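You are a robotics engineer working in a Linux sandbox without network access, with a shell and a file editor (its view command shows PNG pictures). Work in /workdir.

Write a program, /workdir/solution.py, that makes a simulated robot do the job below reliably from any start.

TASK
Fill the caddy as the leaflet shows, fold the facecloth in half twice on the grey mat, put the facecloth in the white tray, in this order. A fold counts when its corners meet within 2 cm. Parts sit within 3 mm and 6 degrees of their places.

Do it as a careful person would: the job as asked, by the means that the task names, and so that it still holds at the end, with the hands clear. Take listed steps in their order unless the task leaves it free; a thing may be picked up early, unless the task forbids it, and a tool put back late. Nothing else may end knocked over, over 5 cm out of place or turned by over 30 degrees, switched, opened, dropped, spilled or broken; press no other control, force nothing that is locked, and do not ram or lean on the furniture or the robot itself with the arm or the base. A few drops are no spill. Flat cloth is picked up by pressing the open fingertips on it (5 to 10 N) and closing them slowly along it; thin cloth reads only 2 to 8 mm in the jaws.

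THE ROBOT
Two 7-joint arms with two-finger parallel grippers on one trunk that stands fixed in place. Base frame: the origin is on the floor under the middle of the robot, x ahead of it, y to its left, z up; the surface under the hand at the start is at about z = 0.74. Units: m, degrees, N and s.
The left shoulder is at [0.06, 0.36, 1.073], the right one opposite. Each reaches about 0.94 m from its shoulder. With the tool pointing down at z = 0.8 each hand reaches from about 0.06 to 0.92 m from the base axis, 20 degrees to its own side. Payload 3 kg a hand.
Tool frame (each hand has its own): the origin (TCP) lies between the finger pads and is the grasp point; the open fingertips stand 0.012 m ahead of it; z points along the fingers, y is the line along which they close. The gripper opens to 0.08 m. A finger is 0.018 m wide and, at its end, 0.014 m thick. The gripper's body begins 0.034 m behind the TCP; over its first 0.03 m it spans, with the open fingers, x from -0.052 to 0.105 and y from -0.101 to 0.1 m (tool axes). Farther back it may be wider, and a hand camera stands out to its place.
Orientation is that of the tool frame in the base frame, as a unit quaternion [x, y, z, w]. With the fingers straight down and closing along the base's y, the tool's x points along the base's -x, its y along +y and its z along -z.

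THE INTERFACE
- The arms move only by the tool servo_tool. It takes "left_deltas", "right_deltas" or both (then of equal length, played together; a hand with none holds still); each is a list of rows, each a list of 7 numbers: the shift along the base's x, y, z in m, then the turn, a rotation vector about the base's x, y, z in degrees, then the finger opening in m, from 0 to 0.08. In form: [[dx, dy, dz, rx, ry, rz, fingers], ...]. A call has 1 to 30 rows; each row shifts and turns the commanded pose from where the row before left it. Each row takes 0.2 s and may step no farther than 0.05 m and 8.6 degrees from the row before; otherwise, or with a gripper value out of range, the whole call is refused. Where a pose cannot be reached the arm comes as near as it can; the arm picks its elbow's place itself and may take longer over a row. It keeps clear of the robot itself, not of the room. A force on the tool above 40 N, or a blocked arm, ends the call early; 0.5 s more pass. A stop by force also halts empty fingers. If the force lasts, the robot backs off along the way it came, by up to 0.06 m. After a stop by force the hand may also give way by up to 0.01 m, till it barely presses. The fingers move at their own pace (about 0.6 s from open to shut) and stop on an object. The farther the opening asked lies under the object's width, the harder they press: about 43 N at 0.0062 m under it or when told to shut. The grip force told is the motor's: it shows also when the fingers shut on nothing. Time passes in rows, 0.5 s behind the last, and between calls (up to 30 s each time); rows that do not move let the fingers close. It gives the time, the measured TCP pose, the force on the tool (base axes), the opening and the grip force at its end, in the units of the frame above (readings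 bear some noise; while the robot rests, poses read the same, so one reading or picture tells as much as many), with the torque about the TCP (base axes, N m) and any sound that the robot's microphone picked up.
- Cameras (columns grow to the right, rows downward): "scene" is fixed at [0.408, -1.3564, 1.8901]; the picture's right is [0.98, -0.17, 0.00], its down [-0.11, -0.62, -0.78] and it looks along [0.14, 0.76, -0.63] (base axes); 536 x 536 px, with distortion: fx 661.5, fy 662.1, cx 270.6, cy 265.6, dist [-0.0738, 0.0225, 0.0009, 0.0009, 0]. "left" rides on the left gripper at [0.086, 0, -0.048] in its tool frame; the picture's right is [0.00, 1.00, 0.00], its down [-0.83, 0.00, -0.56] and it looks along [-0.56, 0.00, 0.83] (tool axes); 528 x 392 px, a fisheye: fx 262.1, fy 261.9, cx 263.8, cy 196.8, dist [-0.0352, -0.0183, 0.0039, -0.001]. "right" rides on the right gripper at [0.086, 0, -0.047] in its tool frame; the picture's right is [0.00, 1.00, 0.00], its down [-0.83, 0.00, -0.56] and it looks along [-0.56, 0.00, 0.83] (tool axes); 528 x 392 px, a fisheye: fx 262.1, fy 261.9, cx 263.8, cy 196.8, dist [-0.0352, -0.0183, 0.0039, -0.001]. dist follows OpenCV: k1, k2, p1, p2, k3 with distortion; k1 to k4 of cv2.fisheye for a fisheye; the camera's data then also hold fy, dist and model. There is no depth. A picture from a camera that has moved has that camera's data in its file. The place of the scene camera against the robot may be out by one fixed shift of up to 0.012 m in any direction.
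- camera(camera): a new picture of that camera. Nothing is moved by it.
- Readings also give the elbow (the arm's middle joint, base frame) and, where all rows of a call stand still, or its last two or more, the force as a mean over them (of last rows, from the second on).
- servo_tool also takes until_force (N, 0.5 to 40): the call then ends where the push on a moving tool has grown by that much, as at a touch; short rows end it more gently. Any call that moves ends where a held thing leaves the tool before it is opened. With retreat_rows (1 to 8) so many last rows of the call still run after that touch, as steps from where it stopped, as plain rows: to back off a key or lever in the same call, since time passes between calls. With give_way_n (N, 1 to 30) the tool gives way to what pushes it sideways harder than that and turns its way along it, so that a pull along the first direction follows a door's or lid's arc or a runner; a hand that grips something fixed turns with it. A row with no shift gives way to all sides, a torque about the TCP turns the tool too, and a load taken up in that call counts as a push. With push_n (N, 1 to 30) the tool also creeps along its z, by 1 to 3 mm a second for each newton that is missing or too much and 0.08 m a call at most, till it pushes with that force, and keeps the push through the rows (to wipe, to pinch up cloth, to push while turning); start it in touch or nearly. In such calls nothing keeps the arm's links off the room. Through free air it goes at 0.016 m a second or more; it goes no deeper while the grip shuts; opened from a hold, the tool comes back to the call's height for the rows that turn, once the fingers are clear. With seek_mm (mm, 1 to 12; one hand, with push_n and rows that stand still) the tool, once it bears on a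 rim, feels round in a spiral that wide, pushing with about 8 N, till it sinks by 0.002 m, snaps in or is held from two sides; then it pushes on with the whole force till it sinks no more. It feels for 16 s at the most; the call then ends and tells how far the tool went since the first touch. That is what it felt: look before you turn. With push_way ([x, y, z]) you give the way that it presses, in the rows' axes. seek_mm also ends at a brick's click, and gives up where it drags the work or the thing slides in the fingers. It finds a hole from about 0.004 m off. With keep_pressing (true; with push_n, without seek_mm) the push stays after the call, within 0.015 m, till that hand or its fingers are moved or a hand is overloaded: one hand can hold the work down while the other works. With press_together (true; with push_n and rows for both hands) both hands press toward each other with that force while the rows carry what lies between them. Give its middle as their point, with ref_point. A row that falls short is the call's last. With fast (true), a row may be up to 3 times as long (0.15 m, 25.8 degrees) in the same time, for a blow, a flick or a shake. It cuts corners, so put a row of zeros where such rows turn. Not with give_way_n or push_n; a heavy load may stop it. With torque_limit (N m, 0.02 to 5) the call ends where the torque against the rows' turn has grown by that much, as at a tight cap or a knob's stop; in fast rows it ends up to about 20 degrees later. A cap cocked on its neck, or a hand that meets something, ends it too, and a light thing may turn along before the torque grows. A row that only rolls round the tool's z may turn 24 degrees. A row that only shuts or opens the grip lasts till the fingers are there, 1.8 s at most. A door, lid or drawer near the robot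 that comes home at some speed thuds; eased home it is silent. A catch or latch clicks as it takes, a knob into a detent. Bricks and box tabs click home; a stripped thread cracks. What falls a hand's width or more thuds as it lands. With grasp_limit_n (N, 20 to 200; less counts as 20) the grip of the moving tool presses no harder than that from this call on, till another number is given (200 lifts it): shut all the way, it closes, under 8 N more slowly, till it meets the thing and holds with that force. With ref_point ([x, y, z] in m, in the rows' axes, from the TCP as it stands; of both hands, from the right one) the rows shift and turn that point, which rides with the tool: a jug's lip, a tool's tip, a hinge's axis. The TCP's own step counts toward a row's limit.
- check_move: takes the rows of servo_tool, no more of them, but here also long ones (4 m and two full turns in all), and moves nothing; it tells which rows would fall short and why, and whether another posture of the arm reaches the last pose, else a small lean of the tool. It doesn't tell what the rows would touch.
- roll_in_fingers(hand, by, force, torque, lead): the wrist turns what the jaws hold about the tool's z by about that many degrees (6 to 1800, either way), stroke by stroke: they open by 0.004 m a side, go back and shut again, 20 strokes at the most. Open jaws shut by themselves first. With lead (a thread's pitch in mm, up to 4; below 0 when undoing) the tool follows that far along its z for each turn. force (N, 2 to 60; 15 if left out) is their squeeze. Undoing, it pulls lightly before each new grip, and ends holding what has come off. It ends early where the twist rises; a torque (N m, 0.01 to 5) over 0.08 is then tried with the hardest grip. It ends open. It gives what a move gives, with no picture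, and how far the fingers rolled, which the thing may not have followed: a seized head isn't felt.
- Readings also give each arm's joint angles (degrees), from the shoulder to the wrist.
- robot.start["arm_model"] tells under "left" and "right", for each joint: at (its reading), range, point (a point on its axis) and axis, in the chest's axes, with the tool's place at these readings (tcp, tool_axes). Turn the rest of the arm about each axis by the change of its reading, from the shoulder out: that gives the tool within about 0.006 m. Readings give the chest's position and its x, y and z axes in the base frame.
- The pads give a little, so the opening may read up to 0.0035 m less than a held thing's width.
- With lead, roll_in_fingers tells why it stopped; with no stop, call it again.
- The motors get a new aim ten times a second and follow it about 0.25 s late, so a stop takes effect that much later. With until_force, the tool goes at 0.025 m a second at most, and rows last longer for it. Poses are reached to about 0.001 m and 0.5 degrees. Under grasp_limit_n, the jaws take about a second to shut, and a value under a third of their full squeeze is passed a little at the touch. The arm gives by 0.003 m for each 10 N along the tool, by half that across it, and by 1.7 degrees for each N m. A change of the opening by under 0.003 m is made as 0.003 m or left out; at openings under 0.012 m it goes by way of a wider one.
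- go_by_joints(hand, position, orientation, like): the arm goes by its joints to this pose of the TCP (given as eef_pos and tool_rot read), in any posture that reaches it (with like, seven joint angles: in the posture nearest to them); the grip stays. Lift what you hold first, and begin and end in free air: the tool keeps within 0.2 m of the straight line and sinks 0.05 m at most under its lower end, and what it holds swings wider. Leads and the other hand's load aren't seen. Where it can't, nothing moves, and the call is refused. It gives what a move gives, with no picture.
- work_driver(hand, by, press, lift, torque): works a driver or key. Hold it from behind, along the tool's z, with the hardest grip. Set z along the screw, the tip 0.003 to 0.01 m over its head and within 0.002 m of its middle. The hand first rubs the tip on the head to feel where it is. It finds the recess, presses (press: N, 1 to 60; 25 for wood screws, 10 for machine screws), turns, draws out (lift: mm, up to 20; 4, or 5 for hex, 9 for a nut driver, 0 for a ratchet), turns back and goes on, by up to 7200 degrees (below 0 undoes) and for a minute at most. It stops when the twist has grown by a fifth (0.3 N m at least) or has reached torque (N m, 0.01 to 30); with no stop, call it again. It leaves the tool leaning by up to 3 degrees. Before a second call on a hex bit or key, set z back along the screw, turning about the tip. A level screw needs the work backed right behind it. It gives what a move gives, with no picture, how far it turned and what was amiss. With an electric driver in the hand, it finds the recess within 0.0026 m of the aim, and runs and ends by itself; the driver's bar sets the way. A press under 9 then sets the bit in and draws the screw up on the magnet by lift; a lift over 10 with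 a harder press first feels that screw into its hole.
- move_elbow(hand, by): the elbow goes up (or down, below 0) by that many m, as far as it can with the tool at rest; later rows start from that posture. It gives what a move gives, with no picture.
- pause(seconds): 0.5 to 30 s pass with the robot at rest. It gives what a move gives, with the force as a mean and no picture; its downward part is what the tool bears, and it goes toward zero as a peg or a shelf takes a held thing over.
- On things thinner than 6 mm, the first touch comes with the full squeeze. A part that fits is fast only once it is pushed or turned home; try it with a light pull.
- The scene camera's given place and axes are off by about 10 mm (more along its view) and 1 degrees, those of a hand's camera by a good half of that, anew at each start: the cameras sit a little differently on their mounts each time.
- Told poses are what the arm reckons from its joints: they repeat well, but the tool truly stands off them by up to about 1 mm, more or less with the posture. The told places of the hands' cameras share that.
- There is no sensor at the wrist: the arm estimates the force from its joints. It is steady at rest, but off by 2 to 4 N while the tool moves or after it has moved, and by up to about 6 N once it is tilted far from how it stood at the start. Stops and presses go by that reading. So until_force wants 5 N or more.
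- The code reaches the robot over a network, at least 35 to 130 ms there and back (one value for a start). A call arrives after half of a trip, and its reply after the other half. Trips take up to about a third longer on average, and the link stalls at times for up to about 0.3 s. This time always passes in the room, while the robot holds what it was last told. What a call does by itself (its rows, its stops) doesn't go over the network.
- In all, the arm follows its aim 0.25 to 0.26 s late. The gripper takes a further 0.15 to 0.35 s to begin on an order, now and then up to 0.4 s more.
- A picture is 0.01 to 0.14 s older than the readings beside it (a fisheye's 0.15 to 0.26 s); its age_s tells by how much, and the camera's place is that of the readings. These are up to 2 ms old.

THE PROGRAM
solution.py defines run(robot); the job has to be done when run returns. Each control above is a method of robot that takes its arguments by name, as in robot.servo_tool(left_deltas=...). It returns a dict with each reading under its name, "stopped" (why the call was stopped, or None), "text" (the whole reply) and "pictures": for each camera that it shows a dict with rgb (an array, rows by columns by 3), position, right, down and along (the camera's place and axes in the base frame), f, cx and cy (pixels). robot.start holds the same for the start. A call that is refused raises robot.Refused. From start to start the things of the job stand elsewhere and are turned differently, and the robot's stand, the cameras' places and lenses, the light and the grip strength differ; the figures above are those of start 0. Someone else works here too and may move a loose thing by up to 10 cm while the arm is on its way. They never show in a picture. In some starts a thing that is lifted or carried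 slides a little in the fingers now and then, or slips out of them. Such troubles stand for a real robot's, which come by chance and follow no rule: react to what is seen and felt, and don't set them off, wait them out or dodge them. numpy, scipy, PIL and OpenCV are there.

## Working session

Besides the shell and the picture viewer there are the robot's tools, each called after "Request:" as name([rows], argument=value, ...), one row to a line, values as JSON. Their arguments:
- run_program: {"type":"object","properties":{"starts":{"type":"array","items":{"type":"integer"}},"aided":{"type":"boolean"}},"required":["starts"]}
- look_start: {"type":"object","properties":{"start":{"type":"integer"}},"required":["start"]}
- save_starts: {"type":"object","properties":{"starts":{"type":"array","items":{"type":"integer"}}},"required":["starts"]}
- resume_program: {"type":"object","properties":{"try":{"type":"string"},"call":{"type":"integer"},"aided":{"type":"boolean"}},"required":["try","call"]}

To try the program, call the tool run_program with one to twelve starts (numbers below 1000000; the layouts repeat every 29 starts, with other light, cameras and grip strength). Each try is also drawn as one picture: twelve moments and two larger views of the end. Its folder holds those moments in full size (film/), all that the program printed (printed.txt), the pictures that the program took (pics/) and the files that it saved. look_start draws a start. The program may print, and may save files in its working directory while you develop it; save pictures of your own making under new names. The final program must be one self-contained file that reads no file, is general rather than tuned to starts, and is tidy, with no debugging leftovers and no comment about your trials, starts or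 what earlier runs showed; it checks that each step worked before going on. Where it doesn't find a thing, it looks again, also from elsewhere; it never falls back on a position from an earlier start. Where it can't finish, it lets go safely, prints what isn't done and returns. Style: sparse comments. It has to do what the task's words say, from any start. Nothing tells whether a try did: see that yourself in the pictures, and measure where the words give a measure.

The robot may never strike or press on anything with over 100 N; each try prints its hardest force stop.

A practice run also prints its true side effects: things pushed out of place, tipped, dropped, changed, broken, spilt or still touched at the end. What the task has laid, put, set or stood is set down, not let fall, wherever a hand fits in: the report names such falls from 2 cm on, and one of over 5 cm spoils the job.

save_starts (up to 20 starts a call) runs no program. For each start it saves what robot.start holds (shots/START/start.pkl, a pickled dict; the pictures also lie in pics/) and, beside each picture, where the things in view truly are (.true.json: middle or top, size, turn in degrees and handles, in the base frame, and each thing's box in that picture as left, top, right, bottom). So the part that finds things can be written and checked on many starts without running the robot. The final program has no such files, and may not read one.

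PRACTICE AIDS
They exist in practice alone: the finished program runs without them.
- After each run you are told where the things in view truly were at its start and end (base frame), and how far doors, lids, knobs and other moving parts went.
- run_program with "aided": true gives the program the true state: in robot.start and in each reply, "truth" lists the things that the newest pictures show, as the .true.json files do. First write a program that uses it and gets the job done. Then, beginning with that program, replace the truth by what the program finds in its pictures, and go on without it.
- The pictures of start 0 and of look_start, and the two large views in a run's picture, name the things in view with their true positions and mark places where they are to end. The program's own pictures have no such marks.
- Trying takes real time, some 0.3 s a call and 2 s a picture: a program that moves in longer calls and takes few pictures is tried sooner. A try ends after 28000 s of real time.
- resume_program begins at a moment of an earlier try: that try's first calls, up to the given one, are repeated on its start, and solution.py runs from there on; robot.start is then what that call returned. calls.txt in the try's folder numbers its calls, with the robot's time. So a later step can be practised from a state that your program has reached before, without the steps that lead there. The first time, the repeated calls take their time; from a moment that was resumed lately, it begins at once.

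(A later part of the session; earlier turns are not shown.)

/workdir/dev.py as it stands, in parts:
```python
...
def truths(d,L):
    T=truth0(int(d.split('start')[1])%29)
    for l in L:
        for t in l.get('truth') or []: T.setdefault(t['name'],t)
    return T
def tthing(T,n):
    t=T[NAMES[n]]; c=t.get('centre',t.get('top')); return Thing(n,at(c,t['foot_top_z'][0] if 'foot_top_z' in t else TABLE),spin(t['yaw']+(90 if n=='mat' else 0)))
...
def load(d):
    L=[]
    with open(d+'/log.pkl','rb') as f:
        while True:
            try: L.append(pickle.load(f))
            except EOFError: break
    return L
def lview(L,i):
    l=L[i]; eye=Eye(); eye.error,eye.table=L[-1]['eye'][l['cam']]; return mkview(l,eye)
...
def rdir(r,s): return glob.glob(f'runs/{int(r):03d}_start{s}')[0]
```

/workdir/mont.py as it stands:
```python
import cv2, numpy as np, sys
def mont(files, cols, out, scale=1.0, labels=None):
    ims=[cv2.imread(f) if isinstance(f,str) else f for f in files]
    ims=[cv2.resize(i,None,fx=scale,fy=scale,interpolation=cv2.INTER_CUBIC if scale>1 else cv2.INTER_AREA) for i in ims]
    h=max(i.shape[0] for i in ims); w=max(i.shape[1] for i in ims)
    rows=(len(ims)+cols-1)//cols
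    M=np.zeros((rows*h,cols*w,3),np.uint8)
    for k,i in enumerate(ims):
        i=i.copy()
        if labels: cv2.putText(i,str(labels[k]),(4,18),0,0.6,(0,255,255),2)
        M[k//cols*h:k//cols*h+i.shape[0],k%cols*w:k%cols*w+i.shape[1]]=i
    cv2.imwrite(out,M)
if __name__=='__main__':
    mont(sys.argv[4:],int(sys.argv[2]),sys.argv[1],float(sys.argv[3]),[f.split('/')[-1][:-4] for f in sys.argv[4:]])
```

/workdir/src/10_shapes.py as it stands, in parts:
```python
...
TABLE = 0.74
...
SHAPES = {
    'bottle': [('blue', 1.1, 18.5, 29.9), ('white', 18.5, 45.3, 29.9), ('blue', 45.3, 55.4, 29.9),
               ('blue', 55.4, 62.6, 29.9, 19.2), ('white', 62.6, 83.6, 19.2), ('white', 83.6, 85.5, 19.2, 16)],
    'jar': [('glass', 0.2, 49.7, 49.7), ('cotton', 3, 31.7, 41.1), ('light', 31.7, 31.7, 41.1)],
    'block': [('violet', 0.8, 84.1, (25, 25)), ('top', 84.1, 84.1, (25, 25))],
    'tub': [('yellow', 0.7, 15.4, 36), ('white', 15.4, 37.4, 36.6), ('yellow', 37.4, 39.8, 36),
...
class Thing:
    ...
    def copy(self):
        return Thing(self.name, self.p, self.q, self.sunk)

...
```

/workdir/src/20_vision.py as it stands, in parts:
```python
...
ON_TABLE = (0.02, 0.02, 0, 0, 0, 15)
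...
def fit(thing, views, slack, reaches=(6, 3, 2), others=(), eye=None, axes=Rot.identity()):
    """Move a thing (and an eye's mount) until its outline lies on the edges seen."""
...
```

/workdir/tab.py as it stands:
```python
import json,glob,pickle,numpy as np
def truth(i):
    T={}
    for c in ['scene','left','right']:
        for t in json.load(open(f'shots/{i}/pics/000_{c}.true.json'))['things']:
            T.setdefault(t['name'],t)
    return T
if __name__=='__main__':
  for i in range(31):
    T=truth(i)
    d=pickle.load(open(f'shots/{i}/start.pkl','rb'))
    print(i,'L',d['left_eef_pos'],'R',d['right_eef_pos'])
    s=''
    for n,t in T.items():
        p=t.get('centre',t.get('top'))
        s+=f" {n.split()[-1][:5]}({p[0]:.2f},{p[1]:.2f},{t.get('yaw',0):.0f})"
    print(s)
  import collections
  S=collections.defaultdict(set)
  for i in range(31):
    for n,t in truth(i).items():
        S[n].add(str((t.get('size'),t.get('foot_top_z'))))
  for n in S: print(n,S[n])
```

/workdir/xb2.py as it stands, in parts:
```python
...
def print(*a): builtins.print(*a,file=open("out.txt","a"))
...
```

View /workdir/v/m.png

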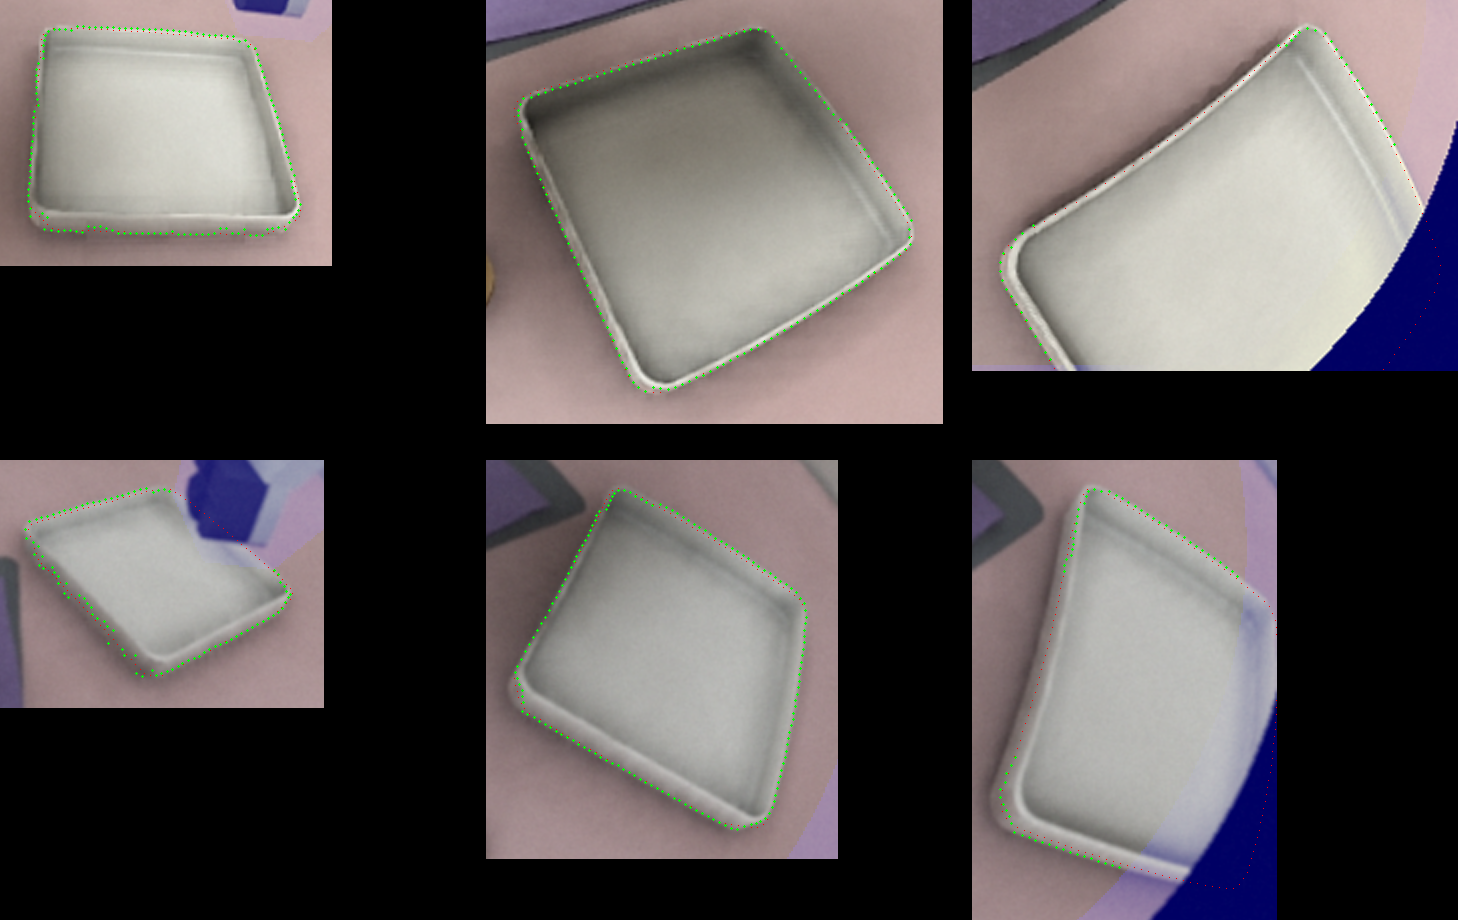

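```bash
cd /workdir; cat > t31.py <<'E'
from dev import *
import dev
D=[]
for s in (49,33,13,24,2,17):
    d=rdir(63,s); L=load(d); T=truths(d,L)
    D.append(([lview(L,i) for i in range(5)],T))
print(D[0][1]['tray'])
def ev(shape):
    SHAPES['tray']=shape; r=[];e=[]
    for views,T in D:
        t=tthing(T,'tray'); t.p[2]=TABLE; p=t.p.copy()
        r.append(fit(t,views,ON_TABLE,(8,5,3,2))); e.append((t.p-p)[:2]*1000)
    print(shape,np.round(r,2),round(np.mean(r),3),np.round(e).astype(int).tolist())
for sh in ([('white',0,30,(184,184,15),(199,199,15))],[('white',0,30,(190,190,15),(202,202,15))],[('white',0,30,(196,196,15),(202,202,15))],[('white',0,30,(200,200,15))],[('white',0,30,(202,202,15))],[('white',0,30,(196,196,12),(200,200,12))],[('white',0,28,(196,196,15),(202,202,15))],[('white',0,30,(196,196,15),(204,204,15))]): ev(sh)
E
python3 t31.py
```

```text
{'name': 'tray', 'top': [0.787, -0.31, 0.744], 'size': [0.194, 0.194], 'yaw': -93.0}
[('white', 0, 30, (184, 184, 15), (199, 199, 15))] [0.53 0.44 0.7  0.8  0.72 0.62] 0.633 [[-4, 0], [-4, -1], [-1, -1], [-2, 0], [2, -1], [-1, 0]]
[('white', 0, 30, (190, 190, 15), (202, 202, 15))] [0.73 0.72 0.65 0.65 0.72 0.67] 0.689 [[-2, 1], [-3, 2], [-3, -2], [-4, -2], [0, 1], [-3, 0]]
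[('white', 0, 30, (196, 196, 15), (202, 202, 15))] [0.64 0.75 0.61 0.73 0.59 0.72] 0.673 [[-1, 0], [0, 1], [0, -2], [-2, 1], [1, 0], [0, -1]]
[('white', 0, 30, (200, 200, 15))] [0.54 0.61 0.61 0.73 0.69 0.62] 0.633 [[1, 0], [2, 1], [0, -1], [-1, -1], [2, -1], [2, 0]]
[('white', 0, 30, (202, 202, 15))] [0.44 0.42 0.49 0.61 0.6  0.46] 0.505 [[2, 2], [3, 2], [1, -2], [0, -2], [3, -2], [3, -1]]
[('white', 0, 30, (196, 196, 12), (200, 200, 12))] [0.67 0.83 0.73 0.73 0.81 0.77] 0.758 [[-1, 0], [0, 1], [0, -1], [-2, 1], [2, -1], [0, 0]]
[('white', 0, 28, (196, 196, 15), (202, 202, 15))] [0.68 0.79 0.72 0.7  0.77 0.78] 0.741 [[1, -1], [0, 1], [0, -1], [-2, 1], [2, -1], [0, 0]]
[('white', 0, 30, (196, 196, 15), (204, 204, 15))] [0.55 0.67 0.53 0.44 0.59 0.59] 0.56 [[-1, 2], [0, 0], [0, -3], [-2, -3], [1, -1], [0, -1]]
```

```bash
cd /workdir; sed -i 's/^for sh in .*/for sh in [[("white",0,h,(a,a,r),(b,b,r))] for h,a,b,r in ((28,194,200,12),(28,197,200,12),(29,194,200,12),(29,194,200,15),(27,194,201,13),(29,192,200,10),(29,195,199,12))]: ev(sh)/' t31.py; python3 t31.py
```

```text
{'name': 'tray', 'top': [0.787, -0.31, 0.744], 'size': [0.194, 0.194], 'yaw': -93.0}
[('white', 0, 28, (194, 194, 12), (200, 200, 12))] [0.8  0.76 0.8  0.77 0.71 0.75] 0.764 [[1, 0], [0, 2], [0, -1], [-2, 1], [2, -1], [-1, 0]]
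[('white', 0, 28, (197, 197, 12), (200, 200, 12))] [0.76 0.75 0.8  0.87 0.75 0.81] 0.793 [[2, 0], [1, 2], [0, -1], [-1, 0], [2, -1], [1, 0]]
[('white', 0, 29, (194, 194, 12), (200, 200, 12))] [0.74 0.8  0.82 0.7  0.82 0.76] 0.772 [[1, 0], [0, 2], [0, -1], [-2, 1], [2, -1], [-1, 0]]
[('white', 0, 29, (194, 194, 15), (200, 200, 15))] [0.74 0.8  0.83 0.7  0.83 0.76] 0.776 [[0, 0], [-1, 2], [0, -1], [-2, 1], [2, -1], [-1, 0]]
[('white', 0, 27, (194, 194, 13), (201, 201, 13))] [0.8  0.68 0.74 0.77 0.7  0.71] 0.735 [[1, 0], [0, 1], [0, 0], [-1, 1], [2, -1], [-1, 0]]
[('white', 0, 29, (192, 192, 10), (200, 200, 10))] [0.76 0.78 0.74 0.59 0.77 0.73] 0.728 [[0, 0], [-1, 1], [-1, -1], [-2, 1], [2, -1], [-2, 0]]
[('white', 0, 29, (195, 195, 12), (199, 199, 12))] [0.74 0.78 0.82 0.81 0.81 0.74] 0.784 [[1, 0], [0, 2], [0, -1], [-2, 1], [2, -1], [0, 0]]
```

```bash
cd /workdir; cat src/50_caddy.py src/40_plan.py src/55_outline.py; cat t19.py | head -30
```

```text
ORDER = ('bottle', 'jar', 'tub', 'block', 'lid', 'brush', 'dropper', 'bowl')
# Where round the aim a part is tried, should it meet the rim of its pocket.
PROBES = [np.zeros(2), *0.001 * heading([60, 180, 300]).T, *0.0015 * heading([0, 90, 180, 270]).T]


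class Grasp:
    """A thing in the fingers of a hand."""

    def __init__(self, bench, hand, thing, grip, planned):
        self.bench, self.arms, self.hand, self.thing, self.width = bench, bench.arms, hand, thing, grip[1]
        self.arms.go(hand, opening=0, rest=4, grasp_limit_n=20 if thing.name == 'block' else 40)
        self.arms.go(hand, rest=3)
        self.opening = self.arms.opening(hand)
        p, q = self.arms.pose(hand)
        closing = q.apply([0, 1, 0])
        thing.p = thing.p + closing * ((p - planned) @ closing)
        self.note()

    def note(self):
        p, q = self.arms.pose(self.hand)
        self.offset, self.turn = q.inv().apply(self.thing.p - p), q.inv() * self.thing.q

    def holds(self):
        opening = self.arms.opening(self.hand)
        return max(self.width - 0.012, self.opening - 0.004, 0.006) < opening < self.width + 0.005

    def move(self, waypoints, **options):
        """Move the hand; raises if the thing is lost. Gives why the move ended early, or None."""
        why = self.arms.move({self.hand: waypoints}, **options)
        p, q = self.arms.pose(self.hand)
        self.thing.p, self.thing.q = p + q.apply(self.offset), q * self.turn
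        if not self.holds():
            raise Trouble(f'the {self.thing.name} slipped out')
        return why

    def measure(self, view):
        """See how far to one side of the pads the thing sits."""
        guess, axes = self.thing.copy(), spin(yaw_of(self.hand, view.tool[1]))
        fit(guess, [view], (0.001, 0, 0, 0, 0, 0), (3, 2), self.bench.others(guess.name), axes=axes)
        trace('measure', guess.name, guess.support, (guess.p - self.thing.p) * 1000)
        if guess.support > 0.6:
            self.thing.take_pose(guess)
            self.note()

    def clear_height(self, p, q):
        """The lowest height at which the hand and its load pass over everything on the way to a pose."""
        (p0, q0), others = self.arms.aim[self.hand], self.bench.others(self.thing.name)
        load = np.vstack([hand_points(self.width), self.turn.apply(self.thing.corners[::3]) + self.offset])
        count, way = turning(self.hand, q0, q, 16)
        swept = np.vstack([turn.apply(load) + at(p0 + (p - p0) * k / count, 0) for k, turn in enumerate(way)])
        height = max(p0[2] + 0.015, p[2], TABLE + 0.025 - swept[:, 2].min())
        while gap(swept + height * UP, others).min() < 0.02 and height < 0.96:
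            height += 0.01
        return height

    def carry(self, foot, q):
        """Bring the thing's foot to a point, with the hand at an attitude."""
        p, now = foot - q.apply(self.offset), self.arms.aim[self.hand][0]
        height = self.clear_height(p, q)
        trace('carry', self.thing.name, (height - p[2] + foot[2]) * 1000)
        why = self.move([(at(now, height), None, None), (at(p, height), q, None)], step=0.025)
        why = why or self.move([(p, None, None)], step=0.015, rest=2)
        if why:
            raise Trouble(why)

    def line_up(self, foot, yaw):
        thing, (aim, q), p = self.thing, self.arms.aim[self.hand], self.arms.pose(self.hand)[0]
        turn = spin(wrap(yaw - thing.yaw, thing.period) if thing.period else 0)
        self.move([(foot + turn.apply(p - thing.p) + 0.7 * (aim - p), turn * q, None)], step=0.005, rest=1)

    def lower(self, by):
        """Go down till the thing bears on something; gives whether it does."""
        down = self.arms.aim[self.hand][0] - by * UP
        return bool(self.move([(down, None, None)], step=0.002, rest=1, until_force=7))

    def let_go(self):
        self.arms.go(self.hand, opening=self.width + 0.009, rest=4)
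        self.arms.shift(self.hand, 0.055 * UP, step=0.012, rest=1)

    def set_down(self, goal, q):
        self.carry(goal.p + 0.02 * UP, q)
        self.lower(0.035)
        self.let_go()
        self.thing.p, self.thing.q = at(self.thing.p, goal.p[2]), spin(self.thing.yaw)


class Filler:
    """Puts the parts into the caddy."""

    def __init__(self, bench):
        self.bench, self.arms, self.grasp = bench, bench.arms, None

    def approach(self, hand, pose, grip, height):
        now = self.arms.aim[hand][0]
        self.arms.travel({hand: [(at(now, max(now[2], CRUISE)), None, None),
                                 (at(pose.p, CRUISE), pose.q, grip[1] + 0.024)]})
        self.arms.travel({hand: [(at(pose.p, height), None, None)]}, step=0.02, rest=2)

    def close(self, hand, thing, grip, p):
        self.grasp = Grasp(self.bench, hand, thing, grip, p)
        if not self.grasp.holds():
            raise Trouble(f'the {thing.name} was missed')

    def take(self, hand, thing, goal):
        """Grip a standing thing; gives the hand's attitude for standing it at the goal."""
        arms, bench = self.arms, self.bench
        grip, pose, put, _ = plan_transfer(hand, thing, [goal], bench.others(thing.name), bench.back_edge())
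        trace('plan', thing.name, grip, pose.room, put.room)
        planned, hover = thing.copy(), thing.p[2] + thing.height + 0.028
        self.approach(hand, pose, grip, hover)
        view = arms.look(hand)
        if not bench.is_there(thing, view) or np.linalg.norm(thing.p - planned.p) > 0.012:
            raise Trouble(f'the {thing.name} has moved')
        if bench.neighbours_moved(view, thing):
            return self.take(hand, thing, goal)
        turn = spin(wrap(thing.yaw - planned.yaw, thing.period) if thing.period else 0)
        p = thing.p + turn.apply(pose.p - planned.p)
        arms.travel({hand: [(at(p, hover), turn * pose.q, None)]})
        arms.travel({hand: [(p, None, None)]}, step=0.005, rest=1, until_force=9)
        self.close(hand, thing, grip, p)
        return put.q

    def free_spots(self, hand, thing, tilt=0):
        """The thing as it would rest, at a tilt, at the roomiest places on the table."""
        bench = self.bench
        places = grid((bench.mat.p[0] - 0.13, -0.55), (0.8, 0.62), 0.04)
        places[:, 2] += PLY * bench.over_cloth(places)
        room = gap(places + 0.01 * UP, bench.others(thing.name)).clip(None, 0.14)
        on_hem = ~bench.over_cloth(places) & (abs(places - bench.mat.p)[:, :2] < 0.22).all(1)
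        merit = room - 0.1 * np.linalg.norm(places - thing.p, axis=1) - on_hem - (places[:, 1] * SIDE[hand] < -0.05)
        merit -= 0.06 * bench.over_cloth(places)
        lean = Rot.from_euler('x', tilt, degrees=True)
        rise = -lean.apply(thing.corners)[:, 2].min() if tilt else 0
        return [Thing(thing.name, p + rise * UP, spin(yaw) * lean) for p in places[np.argsort(-merit)[:9:3]]
                for yaw in (range(0, 360, 60) if tilt else (0, 45) if thing.period else (0,))]

    def stand_up(self, hand, thing):
        """Pick up a thing that leans, lies or rests on another; stand it on the table or, failing that, lay it there."""
        bench = self.bench
        for tilt in (0, 55 if thing.name == 'lid' else 90):
            grip, pose, put, goal = plan_transfer(hand, thing, self.free_spots(hand, thing, tilt),
                                                  bench.others(thing.name), bench.back_edge())
            trace('stand_up', thing.name, thing.middle * 1000, thing.tilt, tilt, grip, pose.room, put.room, pose.merit, put.merit, goal.p * 1000, pose.q.apply(UP), put.q.apply(UP))
            if min(pose.room, put.room) > -0.003 and min(pose.merit, put.merit) > -0.2:
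                break
        else:
            raise Trouble(f'there is no room to take the {thing.name}')
        self.approach(hand, pose, grip, pose.p[2] + 0.04)
        self.arms.go(hand, pose.p, step=0.004, rest=1, until_force=7)
        self.close(hand, thing, grip, pose.p)
        self.grasp.set_down(goal, put.q)
        bench.found.discard(thing.name)

    def seat(self, thing, q):
        """Bring the held thing into its place in the caddy and let go."""
        bench, grasp = self.bench, self.grasp
        aimed = seat_of(thing.name, bench.caddy)
        depth = aimed.sunk
        grasp.carry(aimed.p + (depth + 0.018) * UP, q)
        view = self.arms.look('left')
        grasp.measure(view)
        if not bench.track_caddy([view]) or np.linalg.norm(seat_of(thing.name, bench.caddy).p - aimed.p) > 0.008:
            raise Trouble('the caddy has moved')
        goal = seat_of(thing.name, bench.caddy)
        for attempt, offset in enumerate(PROBES):
            grasp.line_up(goal.p + (*offset, depth + (0.004 if attempt else 0.012)), goal.yaw)
            grasp.lower(thing.p[2] - goal.p[2] + 0.003)
            trace('down', thing.name, attempt, (thing.p - goal.p) * 1000, wrap(thing.yaw - goal.yaw, 90))
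            if 0.002 < thing.p[2] - goal.p[2] < depth + 0.002 and grasp.width > 0.02 and attempt % 4 == 0:
                grasp.move([(None, None, None)], rest=1, push_n=8, seek_mm=4, push_way=[0, 0, -1])
                trace('seek', thing.name, (thing.p - goal.p) * 1000)
            rise = thing.p[2] - goal.p[2]
            if rise < 0.002:
                if thing.name == 'jar':
                    self.draw_near()
                grasp.let_go()
                return
            if rise > depth + 0.003 or (attempt and rise < depth - 0.003):
                break
            grasp.move([(self.arms.aim['left'][0] + (depth + 0.004 - rise) * UP, None, None)], step=0.004)
        raise Trouble(f'the {thing.name} does not go into its place')

    def draw_near(self):
        """Slide the caddy closer by the seated jar, if the brush's pocket is out of an upright hand's reach."""
        bench = self.bench
        short = -spare_reach('left', seat_of('brush', bench.caddy).p + 0.026 * UP, attitude())
        if short > 0.005:
            room = gap(np.vstack([thing.points() for thing in bench.others('caddy', 'jar', *bench.seated)]),
                       [bench.caddy]).min()
            by = np.array([-min(short + 0.012, room - 0.004, 0.04), 0, 0]).clip(None, 0)
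            trace('pull', short, room, by * 1000)
            self.grasp.move([(self.arms.aim['left'][0] + by, None, None)], step=0.004, rest=1)
            bench.caddy.p = bench.caddy.p + by

    def recover(self, hand, thing):
        """After trouble: stand a held thing on the table, get clear, and take nothing about it for granted."""
        grasp, bench = self.grasp, self.bench
        if grasp and grasp.holds():
            try:
                grasp.move([(self.arms.aim[hand][0] + 0.03 * UP, None, None)], step=0.01, rest=1)
                if hand == 'left':
                    bench.track_caddy([self.arms.look(hand)])
                upright = Rot.from_rotvec(np.cross(thing.q.apply(UP), UP)) * self.arms.aim[hand][1]
                grasp.set_down(self.free_spots(hand, thing)[0], upright)
            except Trouble:
                self.arms.go(hand, at(self.arms.aim[hand][0], TABLE + 0.02), step=0.004, until_force=7)
        if self.arms.asked[hand] == 0:
            self.arms.go(hand, opening=grasp.width + 0.009, rest=4)
        bench.found.discard(thing.name)

    def work(self, hand, thing, done, step):
        """Repeat a step on a thing until it is done, finding the thing and standing it up as needed."""
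        for _ in range(24):
            known = thing.name in self.bench.found
            if known and done(thing):
                return
            self.grasp = None
            try:
                if not known:
                    self.bench.find(hand, thing)
                elif thing.tilt > 1 or thing.p[2] > TABLE + PLY + 0.001:
                    self.stand_up(hand, thing)
                else:
                    step(thing)
            except Trouble as trouble:
                trace('TROUBLE', trouble)
                self.recover(hand, thing)
        raise Trouble(f'the {thing.name} could not be put in its place')

    def put_in(self, thing):
        bench = self.bench
        self.seat(thing, self.take('left', thing, seat_of(thing.name, bench.caddy)))
        views = [self.arms.look('left')]
        thing.take_pose(seat_of(thing.name, bench.caddy))
        if not (bench.track_caddy(views) and bench.is_seated(thing, views)):
            raise Trouble(f'the {thing.name} is not seen in its place')

    def pass_on(self, thing):
        """Set a thing down on the cloth, where both hands reach."""
        x, y, _ = self.bench.mat.p
        goal = Thing(thing.name, (x - 0.05, np.clip(0, y - 0.06, y + 0.07), TABLE + PLY))
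        q = self.take('right', thing, goal)
        self.grasp.set_down(goal, q)

    def fill(self):
        bench = self.bench
        for name in ORDER:
            thing = bench.things[name]
            if name == 'lid':
                bench.park('left')
                self.work('right', thing, lambda lid: spare_reach('left', lid.p + 0.03 * UP, attitude()) > 0,
                          self.pass_on)
                bench.park('right')
            self.work('left', thing, lambda part: part.sunk > 0, self.put_in)
            bench.seated.append(name)


# Ways to hold each thing: height of the grip over its foot, width there, turn of the hand against the thing,
# and how far from its middle (m, degrees).
GRIPS = {
    'bottle': [(0.076, 0.018, 0, 0)], 'jar': [(0.042, 0.05, 0, 0)], 'block': [(0.072, 0.025, 0, 0)],
    'tub': [(0.044, 0.037, 0, 0)], 'lid': [(0.029, 0.013, 0, 0)], 'dropper': [(0.055, 0.015, 0, 0)],
    'bowl': [(0.036, 0.056, 0, 0)],
    'brush': [(0.026, 0.066, 90, -0.004), (0.026, 0.021, 0, 0.021), (0.026, 0.021, 0, -0.021)],
}
FALLEN_GRIPS = {
    'bottle': [(0.048, 0.03, 0, 0)], 'jar': [(0.032, 0.05, 0, 0)], 'block': [(0.05, 0.025, 0, 0)],
    'tub': [(0.032, 0.037, 0, 0)], 'lid': [(0.014, 0.052, 0, 0)], 'dropper': [(0.032, 0.025, 0, 0)],
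    'bowl': [(0.03, 0.054, 0, 0)], 'brush': [(0.014, 0.07, 90, 0)],
}


def hand_points(opening):
    """Points over the gripper, its camera, its fingers and the wrist, in the tool's frame."""
    half = opening / 2
    parts = [((-0.022, 0.022), (-0.102, 0.102), -0.034), ((-0.033, 0.033), (-0.04, 0.04), -0.055),
             ((-0.053, -0.02), (-0.016, 0.016), -0.038), ((0.072, 0.108), (-0.016, 0.016), -0.042),
             ((0.02, 0.072), (-0.016, 0.016), -0.05)]
    for side in (1, -1):
        parts += [((-0.011, 0.011), (side * half, side * (half + 0.015)), 0.012),
                  ((-0.011, 0.011), (side * half, side * (half + 0.027)), -0.01)]
    faces = [box_corners(*(np.linspace(a, b, int(abs(b - a) / 0.012) + 2) for a, b in (x, y)), [z]) for x, y, z in parts]
    wrist = [np.c_[heading(np.arange(0, 360, 30)).T * radius, np.full(12, z)]
             for radius, z in ((0.055, -0.09), (0.06, -0.13), (0.09, -0.17), (0.09, -0.22))]
    return np.vstack(faces + wrist)


def gap(points, things):
    """Distance from each point to the nearest of the things, below zero inside one."""
    nearest = np.ones(points.shape[:-1])
    for thing in things:
        local = (points - thing.p) @ thing.q.as_matrix()
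        for piece in thing.pieces:
            half = np.ptp(piece.rings[0, :, :2], axis=0) / 2
            if thing.period:
                outside = abs(local[..., :2] - piece.rings[0, :, :2].mean(0)) - half
                level = np.linalg.norm(outside.clip(0), axis=-1) + outside.max(-1).clip(None, 0)
            else:
                level = np.linalg.norm(local[..., :2], axis=-1) - half[0]
            above = local[..., 2] - piece.rings[1, 0, 2]
            distance = np.hypot(level.clip(0), above.clip(0)) + np.maximum(level, above).clip(None, 0)
            nearest = np.minimum(nearest, distance)
    return nearest


class Pose(NamedTuple):
    merit: float
    p: np.ndarray
    q: Rot
    room: float


def best_pose(hand, thing, grip, pitch, play, things, back):
    """The best way round for the hand to hold a thing where it is, with so much play between the fingers."""
    height, width, turn, offset = grip
    things = [other for other in things if np.linalg.norm(other.p - thing.p) < 0.2 + other.radius]
    yaws = turn + np.arange(0, 360, thing.period or 7.5)
    q = thing.q * Rot.from_euler('z', yaws[:, None], degrees=True) * attitude(0, pitch)
    usable = (abs(q.apply([0, 1, 0])[:, 2]) < 0.35) & (q.apply(UP)[:, 2] < -0.3)
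    if not usable.any():
        return Pose(-9, thing.p, q[0], -1)
    yaws, q = yaws[usable], q[usable]
    p = thing.world(height * UP + offset * np.c_[heading(yaws).T, 0 * yaws])
    p[:, 2] = np.maximum(p[:, 2], max(thing.points()[:, 2].min(), TABLE) + 0.0185)
    world = np.einsum('kij,nj->kni', q.as_matrix(), hand_points(min(width + play, 0.08))) + p[:, None]
    leaflet = (back + 0.7 * (world[..., 2] - TABLE) - world[..., 0]) * 0.8 + 0.01
    room = np.minimum(gap(world, things), np.minimum(leaflet, world[..., 2] - TABLE + 0.002)).min(1)
    camera, seen = p + q.apply([0.086, 0, -0.048]), thing.p + 0.02 * UP
    sight = gap(seen + (camera - seen)[:, None] * np.linspace(0.3, 0.9, 7)[:, None], things).min(1)
    closing = q.apply([0, 1, 0]).T
    yaws = wrap(bearing(closing) - 90 + 40 * SIDE[hand]) - 40 * SIDE[hand]
    wrist = SIDE[hand] * (yaws - bearing(thing.p - shoulder(hand)))
    spare = spare_reach(hand, p, q)
    merit = np.minimum(room, 0.008) * 3 + np.minimum(room, 0.02) + 0.2 * sight.clip(-0.01, 0.01) - 4e-5 * abs(wrist)
    merit += 20 * np.minimum(spare - 0.002, 0) + np.minimum(spare - 0.01, 0) - (wrist > 110) - (wrist < -195)
    merit -= 0.5 * closing[2] ** 2
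    best = merit.argmax()
    return Pose(merit[best], p[best], q[best], room[best])


def plan_transfer(hand, thing, goals, things, back):
    """Choose the grip and the hand's poses for taking a thing and standing it at one of the goals."""
    pitches = (0, 5, -5, 10, -10, 15, -15, 20) if thing.tilt < 3 else range(-140, 141, 10)
    plans = []
    for grip in GRIPS[thing.name] + FALLEN_GRIPS[thing.name] * int(thing.tilt > 20):
        for pitch in pitches:
            take = best_pose(hand, thing, grip, pitch, 0.024, things, back)
            for goal in goals if take.room > -0.01 or not plans else ():
                put = best_pose(hand, goal, grip, pitch, 0.012, things, back)
                plans.append((take.merit + put.merit - 4e-4 * abs(pitch) - 0.2 * abs(grip[3]), grip, take, put, goal))
    return max(plans, key=lambda plan: plan[0])[1:]


def seat_of(name, caddy):
    """The thing as it stands once it is in its place."""
    u, v, _, depth = POCKETS['jar' if name == 'lid' else name]
    foot = caddy.world(np.array([u, v, 24 - depth]) / 1000)
    return Thing(name, foot + 0.043 * UP, caddy.q, 0.0069) if name == 'lid' else Thing(name, foot, caddy.q, depth / 1000)


class Patch:
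    """The outline of the cloth from above: its corners near left, near right, far right and far left."""

    def __init__(self, corners):
        self.corners = np.array(corners, float)
        near_left, near_right, far_right, far_left = self.corners
        self.middle = self.corners.mean(0)
        self.ends = {'left': (near_left + far_left) / 2, 'right': (near_right + far_right) / 2}
        ahead, across = (far_left + far_right - near_left - near_right) / 2, self.ends['left'] - self.ends['right']
        self.size = np.linalg.norm([ahead, across], axis=1)
        self.yaw = bearing(ahead + across[::-1] * [1, -1])
        self.ahead, self.left = heading(self.yaw), heading(self.yaw + 90)
        self.sides = np.linalg.norm(self.corners - np.roll(self.corners, 1, axis=0), axis=1)


def cloth_seen(view, points, z):
    """For points on a level: how surely a view shows cloth there, and whether it shows them at all."""
    uv = view.project(np.concatenate([points, np.full(points.shape[:-1] + (1,), z)], -1))
    return sample(view.share['cloth'] + view.share['violet'], uv), sample(view.clear, uv, cv2.INTER_NEAREST) > 0


def rough_patch(views, centre, z):
    """The box round the largest stretch of cloth near a point, or None."""
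    steps = np.arange(-0.32, 0.32, 0.004)
    points = np.stack(np.meshgrid(steps, steps), -1) + centre[:2]
    shares, seen = np.array([cloth_seen(view, points, z) for view in views]).swapaxes(0, 1)
    mask = ((shares * seen).sum(0) > 0.5 * seen.sum(0)).astype(np.uint8)
    count, labels, stats, _ = cv2.connectedComponentsWithStats(cv2.morphologyEx(mask, cv2.MORPH_OPEN, np.ones((5, 5))))
    if count < 2 or stats[1:, -1].max() < 500:
        return None
    middle, size, turn = cv2.minAreaRect(points[labels == 1 + stats[1:, -1].argmax()].astype(np.float32))
    corners = cv2.boxPoints((middle, size, turn))
    return Patch(corners[np.argsort((bearing((corners - middle).T) - 90) % 360)])


def corner_seen(view, guess, outward, z):
    """The tip of the cloth's outline near a point, or None if the view doesn't show one there."""
    steps = np.arange(-0.022, 0.022, 0.0005)
    for _ in range(3):
        points = np.stack(np.meshgrid(steps, steps), -1) + guess
        share, seen = cloth_seen(view, points, z)
        cloth = points[cv2.morphologyEx((share > 0.5).astype(np.uint8), cv2.MORPH_OPEN, np.ones((3, 3))) > 0]
        if len(cloth) < 250:
            guess = guess - 0.015 * outward
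            continue
        guess, before = cloth[np.argsort(cloth @ outward)[-200:]].mean(0) + 0.0035 * outward, guess
        if np.linalg.norm(guess - before) < 0.008:
            return guess if seen.mean() > 0.95 else None
    return None


def traced_patch(patch, views, heights):
    """The outline with each corner where the nearest of the views shows it, and how many corners were seen."""
    corners, count = patch.corners.copy(), 0
    for k, (guess, z) in enumerate(zip(patch.corners, heights)):
        for view in sorted(views, key=lambda view: np.linalg.norm(view.tool[0][:2] - guess)):
            tip = corner_seen(view, guess, heading(patch.yaw + 135 + 90 * k), z)
            if tip is not None:
                corners[k], count = tip, count + 1
                break
    return Patch(corners), count
from t5 import *
def room(p,q,op,things): return gap(q.apply(hand_points(op))+p,things).min()*1000
for s in range(29):
    th=world(s); T=truth0(s); m=th['mat'].p; cad=th['caddy']
    things=[cad,th['tray']]+[seat_of(n,cad) for n in ORDER]
    C=np.array(T['facecloth']['own_corners']); c=C[:,:2]; P=Patch(c)
    rl=room(at(P.ends['left']-P.left*0.018,0.755),attitude(P.yaw+90),0.055,things); rr=room(at(P.ends['right']+P.left*0.018,0.755),attitude(P.yaw-90),0.055,things)
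    g=lambda a,b,t:gap(np.c_[np.linspace(a,b,30),np.full(30,0.745)],[t]).min()*1000
    print(f'{s:2d} mat {m[:2]} cloth-mat {(P.middle-m[:2])*1000} yaw {P.yaw:.0f} size {P.size*1000} room {rl:.0f} {rr:.0f} edgegap tray {g(c[1],c[2],th["tray"]):.0f} caddy {g(c[0],c[3],cad):.0f} zmax {C[:,2].max()}')
```

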